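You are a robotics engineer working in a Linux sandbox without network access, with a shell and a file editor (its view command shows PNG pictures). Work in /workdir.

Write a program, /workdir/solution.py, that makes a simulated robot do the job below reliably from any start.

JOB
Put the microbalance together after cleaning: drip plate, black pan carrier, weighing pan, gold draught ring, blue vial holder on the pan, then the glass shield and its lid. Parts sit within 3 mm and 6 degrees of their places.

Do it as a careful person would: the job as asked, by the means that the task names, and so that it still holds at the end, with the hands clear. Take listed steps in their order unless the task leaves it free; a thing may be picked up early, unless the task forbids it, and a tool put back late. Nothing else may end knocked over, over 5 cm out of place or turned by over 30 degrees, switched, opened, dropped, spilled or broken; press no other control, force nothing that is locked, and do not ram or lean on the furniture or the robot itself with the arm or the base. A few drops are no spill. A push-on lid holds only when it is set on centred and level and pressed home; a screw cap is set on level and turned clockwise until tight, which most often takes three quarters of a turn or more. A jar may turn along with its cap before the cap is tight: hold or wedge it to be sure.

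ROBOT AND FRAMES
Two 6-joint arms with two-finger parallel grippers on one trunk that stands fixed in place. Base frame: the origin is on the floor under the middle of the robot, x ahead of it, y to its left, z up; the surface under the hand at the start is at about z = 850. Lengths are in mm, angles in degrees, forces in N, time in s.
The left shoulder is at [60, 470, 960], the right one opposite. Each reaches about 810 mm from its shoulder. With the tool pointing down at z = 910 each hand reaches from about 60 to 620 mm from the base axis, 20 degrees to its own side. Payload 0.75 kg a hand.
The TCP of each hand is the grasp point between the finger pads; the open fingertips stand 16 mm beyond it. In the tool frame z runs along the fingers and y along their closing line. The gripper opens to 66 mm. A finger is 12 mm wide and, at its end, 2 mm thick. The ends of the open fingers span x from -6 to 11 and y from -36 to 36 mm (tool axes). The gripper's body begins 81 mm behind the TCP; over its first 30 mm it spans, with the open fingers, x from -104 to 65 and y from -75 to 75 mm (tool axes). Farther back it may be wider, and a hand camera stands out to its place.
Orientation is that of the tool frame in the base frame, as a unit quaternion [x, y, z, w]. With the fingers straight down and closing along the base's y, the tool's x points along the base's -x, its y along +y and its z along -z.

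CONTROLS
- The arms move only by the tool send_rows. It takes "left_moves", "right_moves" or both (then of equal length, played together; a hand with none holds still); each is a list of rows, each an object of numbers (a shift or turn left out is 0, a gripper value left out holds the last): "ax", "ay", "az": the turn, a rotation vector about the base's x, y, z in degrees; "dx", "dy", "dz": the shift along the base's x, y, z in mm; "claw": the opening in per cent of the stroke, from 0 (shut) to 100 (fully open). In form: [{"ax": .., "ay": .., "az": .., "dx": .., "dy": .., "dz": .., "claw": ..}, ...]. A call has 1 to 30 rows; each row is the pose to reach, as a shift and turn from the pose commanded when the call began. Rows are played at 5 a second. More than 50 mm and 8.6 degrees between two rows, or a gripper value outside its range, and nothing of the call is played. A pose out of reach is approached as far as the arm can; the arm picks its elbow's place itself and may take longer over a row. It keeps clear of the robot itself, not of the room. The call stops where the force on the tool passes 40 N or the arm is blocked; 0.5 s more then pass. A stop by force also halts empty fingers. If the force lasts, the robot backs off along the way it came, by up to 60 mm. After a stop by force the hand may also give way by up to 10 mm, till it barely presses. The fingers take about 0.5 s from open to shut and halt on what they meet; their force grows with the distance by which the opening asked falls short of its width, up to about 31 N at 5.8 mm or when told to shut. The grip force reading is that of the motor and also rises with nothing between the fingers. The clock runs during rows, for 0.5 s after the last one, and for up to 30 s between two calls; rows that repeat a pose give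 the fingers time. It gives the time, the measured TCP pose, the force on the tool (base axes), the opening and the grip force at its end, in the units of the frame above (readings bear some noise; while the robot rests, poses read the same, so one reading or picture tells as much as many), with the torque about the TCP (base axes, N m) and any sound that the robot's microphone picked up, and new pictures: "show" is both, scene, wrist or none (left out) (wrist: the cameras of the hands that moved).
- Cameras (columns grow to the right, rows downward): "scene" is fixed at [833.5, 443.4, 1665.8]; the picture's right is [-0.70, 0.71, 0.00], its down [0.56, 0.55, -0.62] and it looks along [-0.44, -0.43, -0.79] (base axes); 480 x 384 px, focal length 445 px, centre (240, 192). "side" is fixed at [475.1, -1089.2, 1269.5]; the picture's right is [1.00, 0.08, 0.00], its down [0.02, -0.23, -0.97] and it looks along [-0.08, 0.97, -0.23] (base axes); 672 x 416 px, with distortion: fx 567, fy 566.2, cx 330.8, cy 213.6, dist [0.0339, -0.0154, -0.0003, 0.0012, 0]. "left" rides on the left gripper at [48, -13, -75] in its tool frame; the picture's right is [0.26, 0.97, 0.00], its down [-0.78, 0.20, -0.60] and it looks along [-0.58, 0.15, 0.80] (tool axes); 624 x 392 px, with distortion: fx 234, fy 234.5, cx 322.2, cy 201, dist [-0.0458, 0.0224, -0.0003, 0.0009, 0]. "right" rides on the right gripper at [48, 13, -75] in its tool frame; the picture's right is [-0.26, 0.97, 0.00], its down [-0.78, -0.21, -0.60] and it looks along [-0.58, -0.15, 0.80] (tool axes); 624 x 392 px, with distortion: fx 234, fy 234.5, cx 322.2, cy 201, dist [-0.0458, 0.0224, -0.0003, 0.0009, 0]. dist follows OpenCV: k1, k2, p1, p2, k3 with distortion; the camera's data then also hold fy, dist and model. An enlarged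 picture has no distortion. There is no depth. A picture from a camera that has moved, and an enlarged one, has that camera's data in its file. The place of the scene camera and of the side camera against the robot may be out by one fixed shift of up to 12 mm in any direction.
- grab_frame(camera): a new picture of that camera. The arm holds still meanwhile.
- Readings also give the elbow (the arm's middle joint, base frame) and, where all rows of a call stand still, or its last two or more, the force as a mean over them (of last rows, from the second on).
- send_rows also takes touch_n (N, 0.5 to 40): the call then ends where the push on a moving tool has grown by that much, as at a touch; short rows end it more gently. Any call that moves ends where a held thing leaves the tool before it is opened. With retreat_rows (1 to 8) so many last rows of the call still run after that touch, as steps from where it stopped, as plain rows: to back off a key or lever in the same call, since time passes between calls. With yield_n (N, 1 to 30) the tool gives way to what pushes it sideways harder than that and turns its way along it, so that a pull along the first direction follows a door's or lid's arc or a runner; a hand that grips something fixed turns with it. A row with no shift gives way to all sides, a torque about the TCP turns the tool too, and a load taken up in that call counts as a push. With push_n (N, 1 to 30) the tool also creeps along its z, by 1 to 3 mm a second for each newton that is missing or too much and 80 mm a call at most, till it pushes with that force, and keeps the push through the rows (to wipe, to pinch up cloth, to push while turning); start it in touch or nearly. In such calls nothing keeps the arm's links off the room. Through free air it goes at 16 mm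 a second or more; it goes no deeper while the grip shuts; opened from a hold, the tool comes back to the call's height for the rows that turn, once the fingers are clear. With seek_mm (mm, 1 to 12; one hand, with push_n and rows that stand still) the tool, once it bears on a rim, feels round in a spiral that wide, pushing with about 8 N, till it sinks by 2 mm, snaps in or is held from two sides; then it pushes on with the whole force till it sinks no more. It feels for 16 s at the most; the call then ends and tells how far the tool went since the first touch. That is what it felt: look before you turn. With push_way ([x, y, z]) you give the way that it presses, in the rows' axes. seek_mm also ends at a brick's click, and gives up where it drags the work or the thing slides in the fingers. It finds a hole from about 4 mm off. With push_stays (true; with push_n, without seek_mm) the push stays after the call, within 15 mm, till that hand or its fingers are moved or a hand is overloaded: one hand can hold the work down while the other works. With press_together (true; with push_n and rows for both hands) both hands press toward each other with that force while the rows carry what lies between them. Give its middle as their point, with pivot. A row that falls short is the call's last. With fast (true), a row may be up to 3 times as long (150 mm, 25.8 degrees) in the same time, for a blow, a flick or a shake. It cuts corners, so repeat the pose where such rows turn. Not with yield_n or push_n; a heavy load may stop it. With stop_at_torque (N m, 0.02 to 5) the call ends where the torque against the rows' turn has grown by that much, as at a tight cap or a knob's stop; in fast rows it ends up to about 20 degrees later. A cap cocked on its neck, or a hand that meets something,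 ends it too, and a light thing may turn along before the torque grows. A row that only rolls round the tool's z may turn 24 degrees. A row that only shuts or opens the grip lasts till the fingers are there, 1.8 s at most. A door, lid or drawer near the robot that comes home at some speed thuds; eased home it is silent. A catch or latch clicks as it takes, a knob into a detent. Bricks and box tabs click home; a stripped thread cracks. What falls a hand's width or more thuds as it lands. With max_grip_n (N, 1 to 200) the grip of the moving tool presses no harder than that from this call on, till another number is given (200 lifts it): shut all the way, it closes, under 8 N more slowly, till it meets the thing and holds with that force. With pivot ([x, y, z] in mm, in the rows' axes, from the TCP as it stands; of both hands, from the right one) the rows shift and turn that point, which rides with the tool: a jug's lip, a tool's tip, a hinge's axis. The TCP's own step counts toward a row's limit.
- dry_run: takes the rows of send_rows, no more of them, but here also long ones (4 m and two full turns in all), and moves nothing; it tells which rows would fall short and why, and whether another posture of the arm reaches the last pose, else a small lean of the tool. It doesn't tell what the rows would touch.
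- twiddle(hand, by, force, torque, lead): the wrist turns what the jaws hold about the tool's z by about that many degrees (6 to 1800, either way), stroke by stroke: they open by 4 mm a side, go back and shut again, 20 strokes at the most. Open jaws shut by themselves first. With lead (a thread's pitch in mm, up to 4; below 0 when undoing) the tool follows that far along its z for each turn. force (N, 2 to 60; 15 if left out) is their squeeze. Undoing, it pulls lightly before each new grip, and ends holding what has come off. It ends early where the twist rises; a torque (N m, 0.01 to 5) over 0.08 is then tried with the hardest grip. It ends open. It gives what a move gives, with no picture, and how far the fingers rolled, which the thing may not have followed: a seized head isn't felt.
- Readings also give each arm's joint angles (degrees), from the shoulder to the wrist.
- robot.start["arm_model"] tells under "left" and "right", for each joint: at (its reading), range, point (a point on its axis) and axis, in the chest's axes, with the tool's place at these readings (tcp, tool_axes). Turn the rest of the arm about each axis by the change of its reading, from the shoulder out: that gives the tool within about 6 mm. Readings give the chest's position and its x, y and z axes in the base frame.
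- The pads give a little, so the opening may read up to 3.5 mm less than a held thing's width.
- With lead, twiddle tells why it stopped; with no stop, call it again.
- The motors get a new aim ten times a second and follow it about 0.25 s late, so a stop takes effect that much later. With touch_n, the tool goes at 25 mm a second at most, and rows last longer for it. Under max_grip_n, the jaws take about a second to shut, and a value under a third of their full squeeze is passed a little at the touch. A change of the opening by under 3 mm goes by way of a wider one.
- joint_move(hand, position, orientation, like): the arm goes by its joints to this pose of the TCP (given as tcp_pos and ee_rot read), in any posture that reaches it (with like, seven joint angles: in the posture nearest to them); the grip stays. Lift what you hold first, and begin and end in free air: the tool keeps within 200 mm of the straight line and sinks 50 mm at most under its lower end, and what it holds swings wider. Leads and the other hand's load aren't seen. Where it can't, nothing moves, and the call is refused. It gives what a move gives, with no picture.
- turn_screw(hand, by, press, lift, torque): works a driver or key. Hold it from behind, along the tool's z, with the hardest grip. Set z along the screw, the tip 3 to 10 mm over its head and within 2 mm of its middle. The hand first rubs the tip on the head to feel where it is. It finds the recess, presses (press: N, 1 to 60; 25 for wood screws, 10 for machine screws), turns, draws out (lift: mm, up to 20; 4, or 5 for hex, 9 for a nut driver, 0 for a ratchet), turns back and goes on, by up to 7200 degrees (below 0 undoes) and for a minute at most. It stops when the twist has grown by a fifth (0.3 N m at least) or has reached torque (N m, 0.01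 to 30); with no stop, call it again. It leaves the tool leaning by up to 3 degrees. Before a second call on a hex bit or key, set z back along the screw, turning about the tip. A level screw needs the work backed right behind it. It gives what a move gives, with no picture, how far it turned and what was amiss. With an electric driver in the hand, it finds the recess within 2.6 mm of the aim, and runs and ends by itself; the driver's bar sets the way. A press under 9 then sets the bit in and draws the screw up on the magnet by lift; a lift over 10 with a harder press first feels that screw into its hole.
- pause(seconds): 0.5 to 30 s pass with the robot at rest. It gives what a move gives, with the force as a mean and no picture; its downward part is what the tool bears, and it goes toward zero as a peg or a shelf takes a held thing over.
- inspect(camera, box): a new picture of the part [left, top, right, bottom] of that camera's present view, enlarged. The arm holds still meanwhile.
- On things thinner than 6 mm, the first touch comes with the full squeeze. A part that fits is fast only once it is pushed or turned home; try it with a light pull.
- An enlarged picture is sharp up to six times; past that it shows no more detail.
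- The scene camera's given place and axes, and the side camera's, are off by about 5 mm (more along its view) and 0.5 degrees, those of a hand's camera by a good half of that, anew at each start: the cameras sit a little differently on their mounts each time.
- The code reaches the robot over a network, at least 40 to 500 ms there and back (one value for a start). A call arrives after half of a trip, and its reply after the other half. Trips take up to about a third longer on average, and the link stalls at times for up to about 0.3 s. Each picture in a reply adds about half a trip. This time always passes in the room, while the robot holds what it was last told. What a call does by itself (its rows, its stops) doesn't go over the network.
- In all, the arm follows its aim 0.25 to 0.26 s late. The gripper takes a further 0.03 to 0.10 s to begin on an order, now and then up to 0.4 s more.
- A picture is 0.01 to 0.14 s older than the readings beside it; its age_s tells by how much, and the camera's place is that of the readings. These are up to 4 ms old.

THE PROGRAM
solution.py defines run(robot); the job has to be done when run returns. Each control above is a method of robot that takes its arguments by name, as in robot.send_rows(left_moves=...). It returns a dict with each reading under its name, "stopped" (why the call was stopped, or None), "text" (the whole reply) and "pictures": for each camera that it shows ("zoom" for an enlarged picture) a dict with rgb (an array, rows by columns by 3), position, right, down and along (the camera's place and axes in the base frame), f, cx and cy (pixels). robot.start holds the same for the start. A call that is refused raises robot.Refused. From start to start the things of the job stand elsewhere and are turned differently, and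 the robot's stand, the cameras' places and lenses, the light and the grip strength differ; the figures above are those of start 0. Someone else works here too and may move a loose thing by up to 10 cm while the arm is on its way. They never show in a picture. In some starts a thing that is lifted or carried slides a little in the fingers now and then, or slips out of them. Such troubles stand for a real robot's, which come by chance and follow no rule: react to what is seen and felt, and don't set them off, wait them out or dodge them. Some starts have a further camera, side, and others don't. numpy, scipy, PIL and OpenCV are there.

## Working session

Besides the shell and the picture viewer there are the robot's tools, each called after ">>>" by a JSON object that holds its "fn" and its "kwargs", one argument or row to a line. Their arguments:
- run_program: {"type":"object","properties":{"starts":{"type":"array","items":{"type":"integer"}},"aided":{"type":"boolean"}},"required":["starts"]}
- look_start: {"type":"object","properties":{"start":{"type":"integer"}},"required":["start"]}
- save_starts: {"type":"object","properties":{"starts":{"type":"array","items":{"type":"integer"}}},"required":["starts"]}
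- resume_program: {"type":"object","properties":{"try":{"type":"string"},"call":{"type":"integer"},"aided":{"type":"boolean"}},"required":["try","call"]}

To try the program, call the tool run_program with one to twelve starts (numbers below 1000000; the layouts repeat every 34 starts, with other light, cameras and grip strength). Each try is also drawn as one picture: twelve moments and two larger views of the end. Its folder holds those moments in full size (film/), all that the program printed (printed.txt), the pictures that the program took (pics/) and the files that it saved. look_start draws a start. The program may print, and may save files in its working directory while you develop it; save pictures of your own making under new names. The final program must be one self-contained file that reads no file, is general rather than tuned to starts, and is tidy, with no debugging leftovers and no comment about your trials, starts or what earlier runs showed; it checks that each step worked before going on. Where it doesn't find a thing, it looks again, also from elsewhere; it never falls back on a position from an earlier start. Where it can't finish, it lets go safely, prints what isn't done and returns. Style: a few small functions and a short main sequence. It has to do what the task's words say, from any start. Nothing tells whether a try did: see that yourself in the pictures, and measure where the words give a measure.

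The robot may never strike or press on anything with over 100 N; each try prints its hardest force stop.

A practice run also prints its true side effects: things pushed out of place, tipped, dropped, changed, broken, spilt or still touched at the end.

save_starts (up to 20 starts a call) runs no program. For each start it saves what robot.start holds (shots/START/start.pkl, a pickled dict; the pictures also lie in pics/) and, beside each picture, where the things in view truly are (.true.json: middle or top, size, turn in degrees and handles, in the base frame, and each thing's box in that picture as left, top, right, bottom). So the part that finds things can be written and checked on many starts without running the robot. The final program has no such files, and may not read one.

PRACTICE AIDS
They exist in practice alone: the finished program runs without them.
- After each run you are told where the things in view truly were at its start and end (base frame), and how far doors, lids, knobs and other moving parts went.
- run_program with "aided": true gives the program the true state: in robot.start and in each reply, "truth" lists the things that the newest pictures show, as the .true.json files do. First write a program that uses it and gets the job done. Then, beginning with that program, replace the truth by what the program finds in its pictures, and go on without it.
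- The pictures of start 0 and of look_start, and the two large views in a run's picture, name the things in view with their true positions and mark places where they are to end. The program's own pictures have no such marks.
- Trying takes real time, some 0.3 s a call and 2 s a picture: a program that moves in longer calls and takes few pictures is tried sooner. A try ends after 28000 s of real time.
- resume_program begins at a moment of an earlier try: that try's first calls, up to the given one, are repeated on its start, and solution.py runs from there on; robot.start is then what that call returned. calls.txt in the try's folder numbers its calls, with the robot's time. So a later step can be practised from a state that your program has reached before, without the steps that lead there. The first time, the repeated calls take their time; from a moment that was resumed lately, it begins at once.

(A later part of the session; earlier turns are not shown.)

View /workdir/runs/022_start211/film.png

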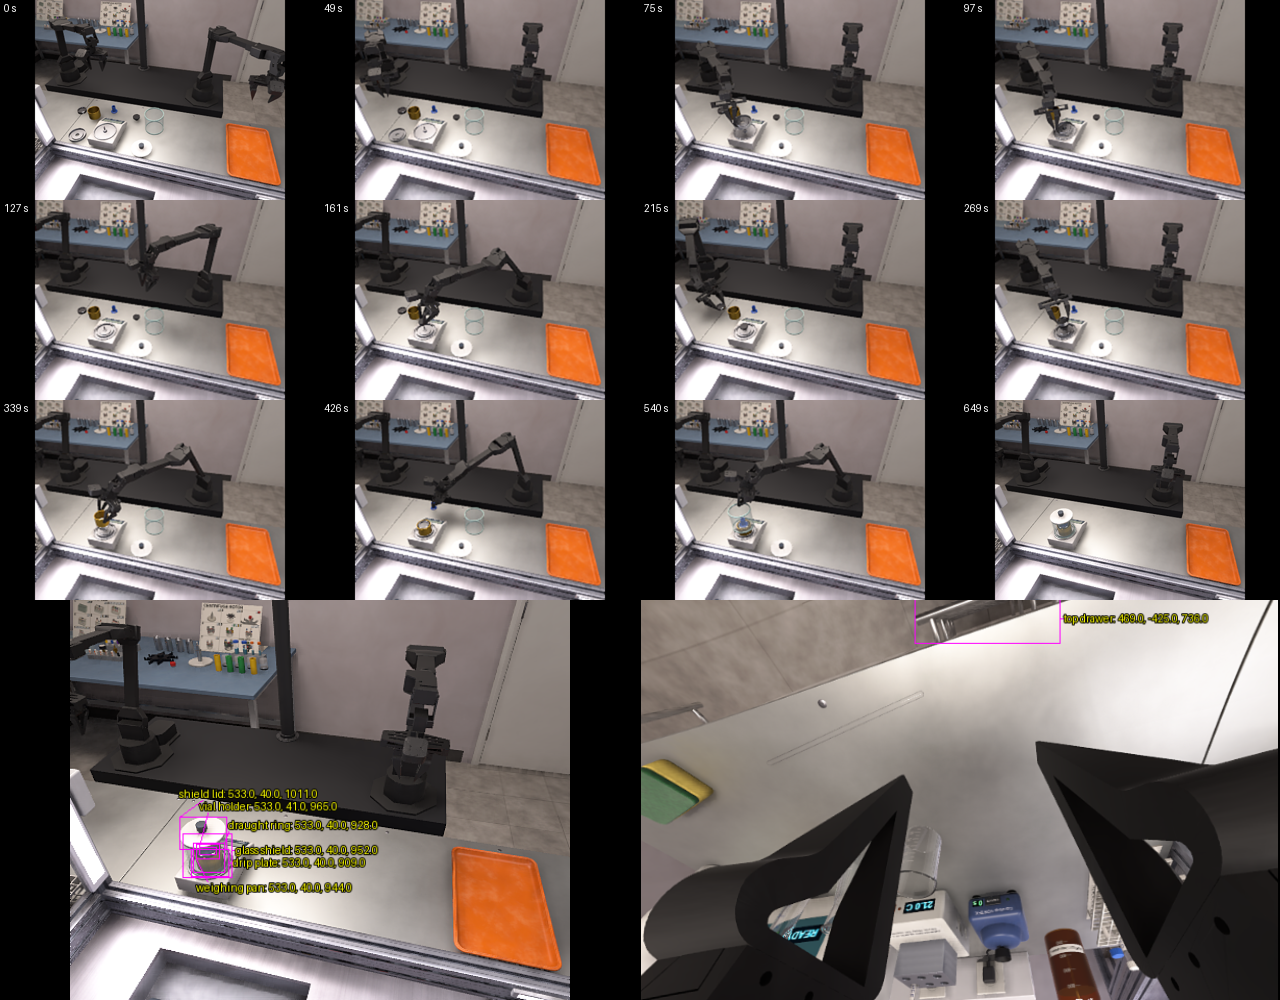

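>>> {"fn": "run_program", "kwargs": {
  "starts": [250,251,252,253,254,255,256,257,258,259,260,261]
}}

```text
start 250: the program ran to its end; ended at 541 s after 352 calls; force stops 0; side effects: none; picture: runs/023_start250/film.png
truly, at the start (base frame, mm): drip plate middle [526.0, -6.0, 857.0], turned -98.0 degrees; pan carrier middle [297.0, 174.0, 862.0], turned -164.0 degrees; weighing pan middle [417.0, 48.0, 857.0], turned 123.0 degrees; draught ring middle [366.0, -87.0, 873.0], turned -31.0 degrees; vial holder middle [242.0, 86.0, 870.0], turned -5.0 degrees; glass shield middle [333.0, 482.0, 900.0], turned -141.0 degrees; shield lid middle [479.0, 379.0, 866.0], turned -4.0 degrees; cell light button middle [558.0, -10.0, 1140.0], slid to -0.0 (shut 0.0, open 2.0); microbalance middle [455.0, 190.0, 893.0], turned -90.0 degrees; top drawer middle [419.0, -275.0, 736.0], slid to 0.0 (shut 0.0, open 475.0); tube cap middle [715.0, -63.0, 967.0], turned -140.0 degrees; tube cap middle [715.0, -126.0, 967.0], turned -118.0 degrees
truly, at the end (base frame, mm): drip plate middle [484.0, 190.0, 909.0], turned -99.0 degrees; pan carrier middle [483.0, 190.0, 930.0], turned -148.0 degrees; weighing pan middle [484.0, 190.0, 944.0], turned 153.0 degrees; draught ring middle [483.0, 190.0, 928.0], turned -2.0 degrees; vial holder middle [483.0, 189.0, 965.0], turned 29.0 degrees; glass shield middle [483.0, 190.0, 952.0], turned 173.0 degrees; shield lid middle [483.0, 189.0, 1011.0], turned -18.0 degrees; microbalance middle [455.0, 190.0, 893.0], turned -90.0 degrees; top drawer middle [419.0, -275.0, 736.0], slid to 0.0 (shut 0.0, open 475.0); vortex mixer key middle [659.0, -385.0, 876.0], slid to -0.0 (shut 0.0, open 2.0)
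truly, parts that move: cell light button slides from 0 (shut) to 2 (open) mm: -0 at the start, -0 to -0 on the way, -0 at the end; top drawer slides from 0 (shut) to 475 (open) mm: 0 at the start, 0 to 0 on the way, 0 at the end; vortex mixer key slides from 0 (shut) to 2 (open) mm: -0 at the start, -0 to -0 on the way, -0 at the end; tare key slides from 0 (shut) to 2 (open) mm: -0 at the start, -0 to -0 on the way, -0 at the end; scale power key slides from 0 (shut) to 2 (open) mm: -0 at the start, -0 to -0 on the way, -0 at the end; second drawer slides from 0 (shut) to 475 (open) mm: 0 at the start, 0 to 0 on the way, 0 at the end
the vial holder is not where it was
The balance is put together.
calls 352 pics 175 real 997 cpu 117

start 251: the program ran to its end; ended at 672 s after 361 calls; force stops 0; side effects: none; picture: runs/023_start251/film.png
truly, at the start (base frame, mm): drip plate middle [515.0, -154.0, 857.0], turned 18.0 degrees; pan carrier middle [399.0, -177.0, 862.0], turned -92.0 degrees; weighing pan middle [258.0, -150.0, 857.0], turned 101.0 degrees; draught ring middle [408.0, -87.0, 873.0], turned -73.0 degrees; vial holder middle [263.0, 199.0, 870.0], turned -68.0 degrees; glass shield middle [273.0, 2.0, 900.0], turned 73.0 degrees; shield lid middle [437.0, 235.0, 866.0], turned -143.0 degrees; cell light button middle [558.0, -160.0, 1140.0], slid to -0.0 (shut 0.0, open 2.0); microbalance middle [455.0, 40.0, 893.0], turned -90.0 degrees
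truly, at the end (base frame, mm): drip plate middle [483.0, 40.0, 909.0], turned 26.0 degrees; pan carrier middle [483.0, 40.0, 930.0], turned -46.0 degrees; weighing pan middle [484.0, 40.0, 944.0], turned 100.0 degrees; draught ring middle [484.0, 41.0, 928.0], turned -41.0 degrees; vial holder middle [484.0, 39.0, 965.0], turned -37.0 degrees; glass shield middle [483.0, 39.0, 952.0], turned 86.0 degrees; shield lid middle [484.0, 39.0, 1011.0], turned 172.0 degrees; top drawer middle [419.0, -425.0, 736.0], slid to 0.0 (shut 0.0, open 475.0); cell light button middle [558.0, -160.0, 1140.0], slid to -0.0 (shut 0.0, open 2.0); vortex mixer key middle [659.0, -535.0, 876.0], slid to -0.0 (shut 0.0, open 2.0)
truly, parts that move: cell light button slides from 0 (shut) to 2 (open) mm: -0 at the start, -0 to -0 on the way, -0 at the end; top drawer slides from 0 (shut) to 475 (open) mm: 0 at the start, 0 to 0 on the way, 0 at the end; tare key slides from 0 (shut) to 2 (open) mm: -0 at the start, -0 to -0 on the way, -0 at the end; second drawer slides from 0 (shut) to 475 (open) mm: 0 at the start, 0 to 0 on the way, 0 at the end; scale power key slides from 0 (shut) to 2 (open) mm: -0 at the start, -0 to -0 on the way, -0 at the end; vortex mixer key slides from 0 (shut) to 2 (open) mm: -0 at the start, -0 to -0 on the way, -0 at the end
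stopped in row 10 (right hand): the held thing left the tool; the commanded pose is now the measured one
The balance is put together.
calls 361 pics 176 real 1105 cpu 124

start 252: the program ran to its end; ended at 705 s after 385 calls; force stops 0; side effects: none; picture: runs/023_start252/film.png
truly, at the start (base frame, mm): drip plate middle [523.0, -87.0, 857.0], turned -103.0 degrees; pan carrier middle [221.0, 199.0, 862.0], turned 49.0 degrees; weighing pan middle [304.0, 112.0, 857.0], turned -100.0 degrees; draught ring middle [444.0, 28.0, 873.0], turned -90.0 degrees; vial holder middle [281.0, -11.0, 870.0], turned -78.0 degrees; glass shield middle [313.0, 390.0, 900.0], turned 169.0 degrees; shield lid middle [488.0, 351.0, 866.0], turned -154.0 degrees; microbalance middle [455.0, 190.0, 893.0], turned -90.0 degrees; cell light button middle [558.0, -10.0, 1140.0], slid to -0.0 (shut 0.0, open 2.0)
truly, at the end (base frame, mm): drip plate middle [483.0, 189.0, 909.0], turned -91.0 degrees; pan carrier middle [483.0, 190.0, 930.0], turned 96.0 degrees; weighing pan middle [483.0, 190.0, 944.0], turned -69.0 degrees; draught ring middle [482.0, 190.0, 928.0], turned -75.0 degrees; vial holder middle [483.0, 189.0, 965.0], turned -50.0 degrees; glass shield middle [483.0, 189.0, 952.0], turned 155.0 degrees; shield lid middle [482.0, 189.0, 1011.0], turned -167.0 degrees; microbalance middle [455.0, 190.0, 893.0], turned -90.0 degrees
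truly, parts that move: cell light button slides from 0 (shut) to 2 (open) mm: -0 at the start, -0 to -0 on the way, -0 at the end; top drawer slides from 0 (shut) to 475 (open) mm: 0 at the start, 0 to 0 on the way, 0 at the end; second drawer slides from 0 (shut) to 475 (open) mm: 0 at the start, 0 to 0 on the way, 0 at the end; tare key slides from 0 (shut) to 2 (open) mm: -0 at the start, -0 to -0 on the way, -0 at the end; scale power key slides from 0 (shut) to 2 (open) mm: -0 at the start, -0 to -0 on the way, -0 at the end
The balance is put together.
calls 385 pics 185 real 1149 cpu 130

start 253: the program ran to its end; ended at 664 s after 359 calls; force stops 0; side effects: none; picture: runs/023_start253/film.png
truly, at the start (base frame, mm): drip plate middle [489.0, -163.0, 857.0], turned -104.0 degrees; pan carrier middle [356.0, 235.0, 862.0], turned 138.0 degrees; weighing pan middle [386.0, -142.0, 857.0], turned -166.0 degrees; draught ring middle [366.0, 65.0, 873.0], turned 162.0 degrees; vial holder middle [394.0, -65.0, 870.0], turned 179.0 degrees; glass shield middle [467.0, 174.0, 900.0], turned 84.0 degrees; shield lid middle [612.0, 177.0, 866.0], turned -18.0 degrees; cell light button middle [658.0, -210.0, 1140.0], slid to -0.0 (shut 0.0, open 2.0); microbalance middle [555.0, -10.0, 893.0], turned -90.0 degrees
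truly, at the end (base frame, mm): drip plate middle [583.0, -10.0, 909.0], turned -136.0 degrees; pan carrier middle [583.0, -10.0, 930.0], turned -175.0 degrees; weighing pan middle [582.0, -10.0, 944.0], turned 164.0 degrees; draught ring middle [583.0, -9.0, 928.0], turned 174.0 degrees; vial holder middle [583.0, -9.0, 965.0], turned -157.0 degrees; glass shield middle [583.0, -10.0, 952.0], turned 107.0 degrees; shield lid middle [583.0, -10.0, 1011.0], turned -3.0 degrees; top drawer middle [519.0, -475.0, 736.0], slid to 0.0 (shut 0.0, open 475.0)
truly, parts that move: cell light button slides from 0 (shut) to 2 (open) mm: -0 at the start, -0 to -0 on the way, -0 at the end; top drawer slides from 0 (shut) to 475 (open) mm: 0 at the start, 0 to 0 on the way, 0 at the end; second drawer slides from 0 (shut) to 475 (open) mm: 0 at the start, 0 to 0 on the way, 0 at the end; tare key slides from 0 (shut) to 2 (open) mm: -0 at the start, -0 to -0 on the way, -0 at the end; scale power key slides from 0 (shut) to 2 (open) mm: -0 at the start, -0 to -0 on the way, -0 at the end
The balance is put together.
calls 359 pics 166 real 1079 cpu 114

start 254: the program ran to its end; ended at 543 s after 381 calls; force stops 0; side effects: none; picture: runs/023_start254/film.png
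truly, at the start (base frame, mm): drip plate middle [560.0, -28.0, 857.0], turned 48.0 degrees; pan carrier middle [418.0, 236.0, 862.0], turned -100.0 degrees; weighing pan middle [398.0, 112.0, 857.0], turned -3.0 degrees; draught ring middle [444.0, -19.0, 873.0], turned -173.0 degrees; vial holder middle [316.0, -61.0, 870.0], turned 28.0 degrees; glass shield middle [394.0, 368.0, 900.0], turned 97.0 degrees; shield lid middle [538.0, 313.0, 866.0], turned 36.0 degrees; microbalance middle [555.0, 140.0, 893.0], turned -90.0 degrees; cell light button middle [658.0, -60.0, 1140.0], slid to -0.0 (shut 0.0, open 2.0)
truly, at the end (base frame, mm): drip plate middle [583.0, 139.0, 909.0], turned 49.0 degrees; pan carrier middle [583.0, 140.0, 930.0], turned -129.0 degrees; weighing pan middle [584.0, 140.0, 944.0], turned 44.0 degrees; draught ring middle [583.0, 140.0, 928.0], turned -158.0 degrees; vial holder middle [583.0, 139.0, 965.0], turned 58.0 degrees; glass shield middle [584.0, 140.0, 952.0], turned 85.0 degrees; shield lid middle [583.0, 140.0, 1011.0], turned 8.0 degrees; top drawer middle [519.0, -325.0, 736.0], slid to 0.0 (shut 0.0, open 475.0)
truly, parts that move: cell light button slides from 0 (shut) to 2 (open) mm: -0 at the start, -0 to -0 on the way, -0 at the end; top drawer slides from 0 (shut) to 475 (open) mm: 0 at the start, 0 to 0 on the way, 0 at the end; tare key slides from 0 (shut) to 2 (open) mm: -0 at the start, -0 to -0 on the way, -0 at the end; scale power key slides from 0 (shut) to 2 (open) mm: -0 at the start, -0 to -0 on the way, -0 at the end; second drawer slides from 0 (shut) to 475 (open) mm: 0 at the start, 0 to 0 on the way, 0 at the end
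The balance is put together.
calls 381 pics 185 real 986 cpu 104

start 255: the program ran to its end; ended at 882 s after 456 calls; force stops 0; side effects: none; picture: runs/023_start255/film.png
truly, at the start (base frame, mm): drip plate middle [556.0, -103.0, 857.0], turned -6.0 degrees; pan carrier middle [353.0, -102.0, 862.0], turned -78.0 degrees; weighing pan middle [445.0, -128.0, 857.0], turned 109.0 degrees; draught ring middle [431.0, -36.0, 873.0], turned 14.0 degrees; vial holder middle [345.0, 62.0, 870.0], turned -37.0 degrees; glass shield middle [403.0, 306.0, 900.0], turned 169.0 degrees; shield lid middle [531.0, 282.0, 866.0], turned -97.0 degrees; microbalance middle [555.0, 90.0, 893.0], turned -90.0 degrees; cell light button middle [658.0, -110.0, 1140.0], slid to -0.0 (shut 0.0, open 2.0)
truly, at the end (base frame, mm): drip plate middle [582.0, 90.0, 909.0], turned -32.0 degrees; pan carrier middle [583.0, 90.0, 930.0], turned -40.0 degrees; weighing pan middle [583.0, 89.0, 944.0], turned 139.0 degrees; draught ring middle [583.0, 90.0, 928.0], turned 48.0 degrees; vial holder middle [583.0, 89.0, 965.0], turned 35.0 degrees; glass shield middle [583.0, 90.0, 952.0], turned 177.0 degrees; shield lid middle [583.0, 89.0, 1011.0], turned -135.0 degrees; top drawer middle [519.0, -375.0, 736.0], slid to 0.0 (shut 0.0, open 475.0)
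truly, parts that move: cell light button slides from 0 (shut) to 2 (open) mm: -0 at the start, -0 to -0 on the way, -0 at the end; top drawer slides from 0 (shut) to 475 (open) mm: 0 at the start, 0 to 0 on the way, 0 at the end; second drawer slides from 0 (shut) to 475 (open) mm: 0 at the start, 0 to 0 on the way, 0 at the end; scale power key slides from 0 (shut) to 2 (open) mm: -0 at the start, -0 to -0 on the way, -0 at the end; tare key slides from 0 (shut) to 2 (open) mm: -0 at the start, -0 to -0 on the way, -0 at the end
the pan carrier is not where it was
The balance is put together.
calls 456 pics 214 real 1299 cpu 117

start 256: the program ran to its end; ended at 533 s after 353 calls; force stops 0; side effects: none; picture: runs/023_start256/film.png
truly, at the start (base frame, mm): drip plate middle [524.0, -171.0, 857.0], turned -145.0 degrees; pan carrier middle [262.0, -13.0, 862.0], turned 140.0 degrees; weighing pan middle [290.0, 74.0, 857.0], turned -14.0 degrees; draught ring middle [371.0, -174.0, 873.0], turned -126.0 degrees; vial holder middle [284.0, -144.0, 870.0], turned -99.0 degrees; glass shield middle [384.0, 271.0, 900.0], turned 31.0 degrees; shield lid middle [518.0, 198.0, 866.0], turned 87.0 degrees; microbalance middle [455.0, 40.0, 893.0], turned -90.0 degrees; cell light button middle [558.0, -160.0, 1140.0], slid to -0.0 (shut 0.0, open 2.0)
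truly, at the end (base frame, mm): drip plate middle [483.0, 40.0, 909.0], turned -147.0 degrees; pan carrier middle [483.0, 40.0, 930.0], turned -173.0 degrees; weighing pan middle [483.0, 40.0, 944.0], turned 3.0 degrees; draught ring middle [483.0, 40.0, 928.0], turned -155.0 degrees; vial holder middle [483.0, 40.0, 965.0], turned -69.0 degrees; glass shield middle [483.0, 40.0, 952.0], turned 17.0 degrees; shield lid middle [483.0, 39.0, 1011.0], turned 88.0 degrees; vortex mixer key middle [659.0, -535.0, 876.0], slid to -0.0 (shut 0.0, open 2.0); cell light button middle [558.0, -160.0, 1140.0], slid to -0.0 (shut 0.0, open 2.0)
truly, parts that move: cell light button slides from 0 (shut) to 2 (open) mm: -0 at the start, -0 to -0 on the way, -0 at the end; top drawer slides from 0 (shut) to 475 (open) mm: 0 at the start, 0 to 0 on the way, 0 at the end; vortex mixer key slides from 0 (shut) to 2 (open) mm: -0 at the start, -0 to -0 on the way, -0 at the end; vortex cup slides from 0 (shut) to 3 (open) mm: -0 at the start, -0 to -0 on the way, -0 at the end; tare key slides from 0 (shut) to 2 (open) mm: -0 at the start, -0 to -0 on the way, -0 at the end; scale power key slides from 0 (shut) to 2 (open) mm: -0 at the start, -0 to -0 on the way, -0 at the end; second drawer slides from 0 (shut) to 475 (open) mm: 0 at the start, 0 to 0 on the way, 0 at the end
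The balance is put together.
calls 353 pics 167 real 1011 cpu 116

start 257: the program ran to its end; ended at 501 s after 338 calls; force stops 0; side effects: none; picture: runs/023_start257/film.png
truly, at the start (base frame, mm): drip plate middle [542.0, -30.0, 857.0], turned 97.0 degrees; pan carrier middle [487.0, 314.0, 862.0], turned -65.0 degrees; weighing pan middle [287.0, 214.0, 857.0], turned -145.0 degrees; draught ring middle [331.0, 33.0, 873.0], turned -62.0 degrees; vial holder middle [369.0, 158.0, 870.0], turned 43.0 degrees; glass shield middle [360.0, 356.0, 900.0], turned -123.0 degrees; shield lid middle [514.0, 446.0, 866.0], turned 124.0 degrees; cell light button middle [608.0, -10.0, 1140.0], slid to -0.0 (shut 0.0, open 2.0); microbalance middle [505.0, 190.0, 893.0], turned -90.0 degrees
truly, at the end (base frame, mm): drip plate middle [534.0, 190.0, 909.0], turned 144.0 degrees; pan carrier middle [533.0, 190.0, 930.0], turned -34.0 degrees; weighing pan middle [533.0, 190.0, 944.0], turned -100.0 degrees; draught ring middle [533.0, 190.0, 928.0], turned -31.0 degrees; vial holder middle [533.0, 190.0, 965.0], turned 59.0 degrees; glass shield middle [534.0, 189.0, 952.0], turned -138.0 degrees; shield lid middle [533.0, 190.0, 1011.0], turned 95.0 degrees; microbalance middle [505.0, 190.0, 893.0], turned -90.0 degrees; top drawer middle [469.0, -275.0, 736.0], slid to 0.0 (shut 0.0, open 475.0)
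truly, parts that move: cell light button slides from 0 (shut) to 2 (open) mm: -0 at the start, -0 to -0 on the way, -0 at the end; top drawer slides from 0 (shut) to 475 (open) mm: 0 at the start, 0 to 0 on the way, 0 at the end; tare key slides from 0 (shut) to 2 (open) mm: -0 at the start, -0 to -0 on the way, -0 at the end; scale power key slides from 0 (shut) to 2 (open) mm: -0 at the start, -0 to -0 on the way, -0 at the end; second drawer slides from 0 (shut) to 475 (open) mm: 0 at the start, 0 to 0 on the way, 0 at the end
The balance is put together.
calls 338 pics 165 real 940 cpu 116

start 258: the program ran to its end; ended at 537 s after 350 calls; force stops 0; side effects: none; picture: runs/023_start258/film.png
truly, at the start (base frame, mm): drip plate middle [551.0, -28.0, 857.0], turned -77.0 degrees; pan carrier middle [307.0, 39.0, 862.0], turned 121.0 degrees; weighing pan middle [416.0, -3.0, 857.0], turned -161.0 degrees; draught ring middle [358.0, 135.0, 873.0], turned 98.0 degrees; vial holder middle [359.0, -85.0, 870.0], turned -88.0 degrees; glass shield middle [417.0, 287.0, 900.0], turned 172.0 degrees; shield lid middle [559.0, 329.0, 866.0], turned -116.0 degrees; microbalance middle [505.0, 140.0, 893.0], turned -90.0 degrees; cell light button middle [608.0, -60.0, 1140.0], slid to -0.0 (shut 0.0, open 2.0)
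truly, at the end (base frame, mm): drip plate middle [533.0, 141.0, 909.0], turned -44.0 degrees; pan carrier middle [533.0, 140.0, 930.0], turned 149.0 degrees; weighing pan middle [533.0, 140.0, 944.0], turned -131.0 degrees; draught ring middle [533.0, 140.0, 928.0], turned 112.0 degrees; vial holder middle [534.0, 140.0, 965.0], turned -53.0 degrees; glass shield middle [534.0, 140.0, 952.0], turned 156.0 degrees; shield lid middle [534.0, 140.0, 1011.0], turned -106.0 degrees; top drawer middle [469.0, -325.0, 736.0], slid to 0.0 (shut 0.0, open 475.0); microbalance middle [505.0, 140.0, 893.0], turned -90.0 degrees
truly, parts that move: cell light button slides from 0 (shut) to 2 (open) mm: -0 at the start, -0 to -0 on the way, -0 at the end; top drawer slides from 0 (shut) to 475 (open) mm: 0 at the start, 0 to 0 on the way, 0 at the end; tare key slides from 0 (shut) to 2 (open) mm: -0 at the start, -0 to -0 on the way, -0 at the end; scale power key slides from 0 (shut) to 2 (open) mm: -0 at the start, -0 to -0 on the way, -0 at the end; second drawer slides from 0 (shut) to 475 (open) mm: 0 at the start, 0 to 0 on the way, 0 at the end
the shield lid is not where it was
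The balance is put together.
calls 350 pics 176 real 1004 cpu 119

start 259: the program ran to its end; ended at 875 s after 547 calls; force stops 0; side effects: none; picture: runs/023_start259/film.png
truly, at the start (base frame, mm): drip plate middle [475.0, -163.0, 857.0], turned 14.0 degrees; pan carrier middle [380.0, -37.0, 862.0], turned 11.0 degrees; weighing pan middle [495.0, 224.0, 857.0], turned 167.0 degrees; draught ring middle [592.0, -51.0, 873.0], turned -1.0 degrees; vial holder middle [407.0, 154.0, 870.0], turned 172.0 degrees; glass shield middle [379.0, 263.0, 900.0], turned 108.0 degrees; shield lid middle [609.0, 335.0, 866.0], turned -154.0 degrees; microbalance middle [555.0, 90.0, 893.0], turned -90.0 degrees
truly, at the end (base frame, mm): drip plate middle [583.0, 90.0, 909.0], turned 35.0 degrees; pan carrier middle [583.0, 90.0, 930.0], turned 41.0 degrees; weighing pan middle [583.0, 90.0, 944.0], turned -148.0 degrees; draught ring middle [583.0, 90.0, 928.0], turned 94.0 degrees; vial holder middle [583.0, 89.0, 965.0], turned 128.0 degrees; glass shield middle [584.0, 90.0, 952.0], turned 129.0 degrees; shield lid middle [583.0, 90.0, 1011.0], turned 163.0 degrees; top drawer middle [519.0, -375.0, 736.0], slid to 0.0 (shut 0.0, open 475.0)
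truly, parts that move: top drawer slides from 0 (shut) to 475 (open) mm: 0 at the start, 0 to 0 on the way, 0 at the end; second drawer slides from 0 (shut) to 475 (open) mm: 0 at the start, 0 to 0 on the way, 0 at the end; tare key slides from 0 (shut) to 2 (open) mm: -0 at the start, -0 to -0 on the way, -0 at the end; scale power key slides from 0 (shut) to 2 (open) mm: -0 at the start, -0 to -0 on the way, -0 at the end
stopped in row 11 (left hand): the held thing left the tool; the commanded pose is now the measured one
the fingers do not get round the draught ring
The balance is put together.
calls 547 pics 253 real 1387 cpu 199

start 260: the program ran to its end; ended at 537 s after 348 calls; force stops 0; side effects: none; picture: runs/023_start260/film.png
truly, at the start (base frame, mm): drip plate middle [561.0, -159.0, 857.0], turned -16.0 degrees; pan carrier middle [303.0, -58.0, 862.0], turned 10.0 degrees; weighing pan middle [345.0, 136.0, 857.0], turned 146.0 degrees; draught ring middle [277.0, -200.0, 873.0], turned 138.0 degrees; vial holder middle [370.0, -138.0, 870.0], turned 73.0 degrees; glass shield middle [405.0, 258.0, 900.0], turned 29.0 degrees; shield lid middle [552.0, 149.0, 866.0], turned -93.0 degrees; microbalance middle [505.0, -10.0, 893.0], turned -90.0 degrees; cell light button middle [608.0, -210.0, 1140.0], slid to -0.0 (shut 0.0, open 2.0)
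truly, at the end (base frame, mm): drip plate middle [533.0, -10.0, 909.0], turned 13.0 degrees; pan carrier middle [533.0, -10.0, 930.0], turned 12.0 degrees; weighing pan middle [533.0, -10.0, 944.0], turned 134.0 degrees; draught ring middle [534.0, -10.0, 928.0], turned 168.0 degrees; vial holder middle [532.0, -10.0, 965.0], turned 110.0 degrees; glass shield middle [534.0, -9.0, 952.0], turned -21.0 degrees; shield lid middle [533.0, -10.0, 1011.0], turned -143.0 degrees; top drawer middle [469.0, -475.0, 736.0], slid to 0.0 (shut 0.0, open 475.0)
truly, parts that move: cell light button slides from 0 (shut) to 2 (open) mm: -0 at the start, -0 to -0 on the way, -0 at the end; top drawer slides from 0 (shut) to 475 (open) mm: 0 at the start, 0 to 0 on the way, 0 at the end; tare key slides from 0 (shut) to 2 (open) mm: -0 at the start, -0 to -0 on the way, -0 at the end; scale power key slides from 0 (shut) to 2 (open) mm: -0 at the start, -0 to -0 on the way, -0 at the end; second drawer slides from 0 (shut) to 475 (open) mm: 0 at the start, 0 to 0 on the way, 0 at the end
The balance is put together.
calls 348 pics 166 real 939 cpu 90

start 261: the program ran to its end; ended at 613 s after 407 calls; force stops 0; side effects: none; picture: runs/023_start261/film.png
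truly, at the start (base frame, mm): drip plate middle [605.0, 5.0, 857.0], turned -101.0 degrees; pan carrier middle [348.0, 345.0, 862.0], turned -151.0 degrees; weighing pan middle [336.0, 156.0, 857.0], turned 72.0 degrees; draught ring middle [525.0, -148.0, 873.0], turned -81.0 degrees; vial holder middle [415.0, 153.0, 870.0], turned -107.0 degrees; glass shield middle [462.0, 303.0, 900.0], turned 80.0 degrees; shield lid middle [601.0, 353.0, 866.0], turned 61.0 degrees; microbalance middle [555.0, 140.0, 893.0], turned -90.0 degrees
truly, at the end (base frame, mm): drip plate middle [583.0, 140.0, 909.0], turned -69.0 degrees; pan carrier middle [583.0, 140.0, 930.0], turned -120.0 degrees; weighing pan middle [583.0, 140.0, 944.0], turned 57.0 degrees; draught ring middle [583.0, 140.0, 928.0], turned -51.0 degrees; vial holder middle [583.0, 141.0, 965.0], turned -121.0 degrees; glass shield middle [583.0, 140.0, 952.0], turned 71.0 degrees; shield lid middle [582.0, 140.0, 1011.0], turned 46.0 degrees; top drawer middle [519.0, -325.0, 736.0], slid to 0.0 (shut 0.0, open 475.0)
truly, parts that move: top drawer slides from 0 (shut) to 475 (open) mm: 0 at the start, 0 to 0 on the way, 0 at the end; cell light button slides from 0 (shut) to 2 (open) mm: -0 at the start, -0 to -0 on the way, -0 at the end; tare key slides from 0 (shut) to 2 (open) mm: -0 at the start, -0 to -0 on the way, -0 at the end; scale power key slides from 0 (shut) to 2 (open) mm: -0 at the start, -0 to -0 on the way, -0 at the end; second drawer slides from 0 (shut) to 475 (open) mm: 0 at the start, 0 to 0 on the way, 0 at the end
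the drip plate is not where it was
The balance is put together.
calls 407 pics 195 real 1064 cpu 131
```

```bash
cd /workdir && ls && cat tools/build.py && wc -l src/*.py && export OMP_NUM_THREADS=1 && python dev/digest.py 023 | grep "<<" | head -50
```

```text
dev
pics
runs
shots
solution.py
src
src_v1
src_v2
src_v3
src_v4
src_v5
src_v6
src_v7
src_v8
start0
tools
view
import os,sys,re
os.chdir('/workdir')
def source(final=False):
    s=''.join(open('src/'+f).read() for f in sorted(os.listdir('src')) if f.endswith('.py'))
    if final: return ''.join(l for l in s.splitlines(True) if '#DBG' not in l)
    return s+'\n\n'+open('dev/hook.py').read()
if __name__=='__main__':
    s=source('final' in sys.argv)
    for a in sys.argv[1:]:
        if a.endswith('.py'): s+='\n'+open(a).read()
    open('solution.py','w').write(s); compile(s,'solution.py','exec'); print(len(s.splitlines()),'lines')
   69 src/1_shapes.py
  186 src/2_geometry.py
  159 src/3_vision.py
  171 src/4_arm.py
   79 src/5_search.py
  235 src/6_bench.py
  175 src/7_plan.py
  171 src/8_handle.py
 1245 total
[196] holder L20 c0 P31.13x21 <<199 TROUBLE the vial holder is not where it was>> <<208 found vial holder True [294.2 6.3 850. ] 0 0 TRUE [None, None]>>
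[14] plate R30 c1 sight_hand2.59 P3.63 s1 P4.67 s3 G2.1 <<27 STOPPED stopped in row 10 (right hand): the held thing left the tool; the commanded pose is now the measured o>> <<27 TROUBLE stopped in row 10 (right hand): the held thing left the tool; the commanded pose is now the measured o>> <<38 found drip plate True [ 472.1 -132.1 850. ] 0 0 TRUE [None, None]>>
[110] carrier L30 c1 P17.14x21 <<114 TROUBLE the pan carrier is not where it was>> <<124 found pan carrier True [ 334.2 -153.8 850. ] 0 0 TRUE [None, None]>>
[291] lid L20 c0 P45.67 s1 P46.03x21 <<296 TROUBLE the shield lid is not where it was>> <<306 found shield lid True [544.7 396.2 850. ] 0 0 TRUE [None, None]>>
[149] pan L35 c7 P24.61 s1 P25.64 s5 G49.2 <<161 STOPPED stopped in row 11 (left hand): the held thing left the tool; the commanded pose is now the measured on>> <<161 TROUBLE stopped in row 11 (left hand): the held thing left the tool; the commanded pose is now the measured on>> <<172 found weighing pan True [491.5 214.8 864. ] 180 -150 TRUE [None, None]>>
[172] pan L135 LAY FROM180 c112 P27.67 s1 P28.64 s5 G49.2 s5 <<203 found weighing pan True [344.8 -22.9 875.1] 90 -154 TRUE [None, None]>>
[289] ring R35 RELAY c20 P43.68 s1 P44.74 s10 <<305 TROUBLE the fingers do not get round the draught ring>>
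[14] plate R45 RELAY c24 sight_hand2.62 P3.14x21 <<19 TROUBLE the drip plate is not where it was>> <<29 found drip plate True [563.1 -27.9 850. ] 0 0 TRUE [None, None]>>
```

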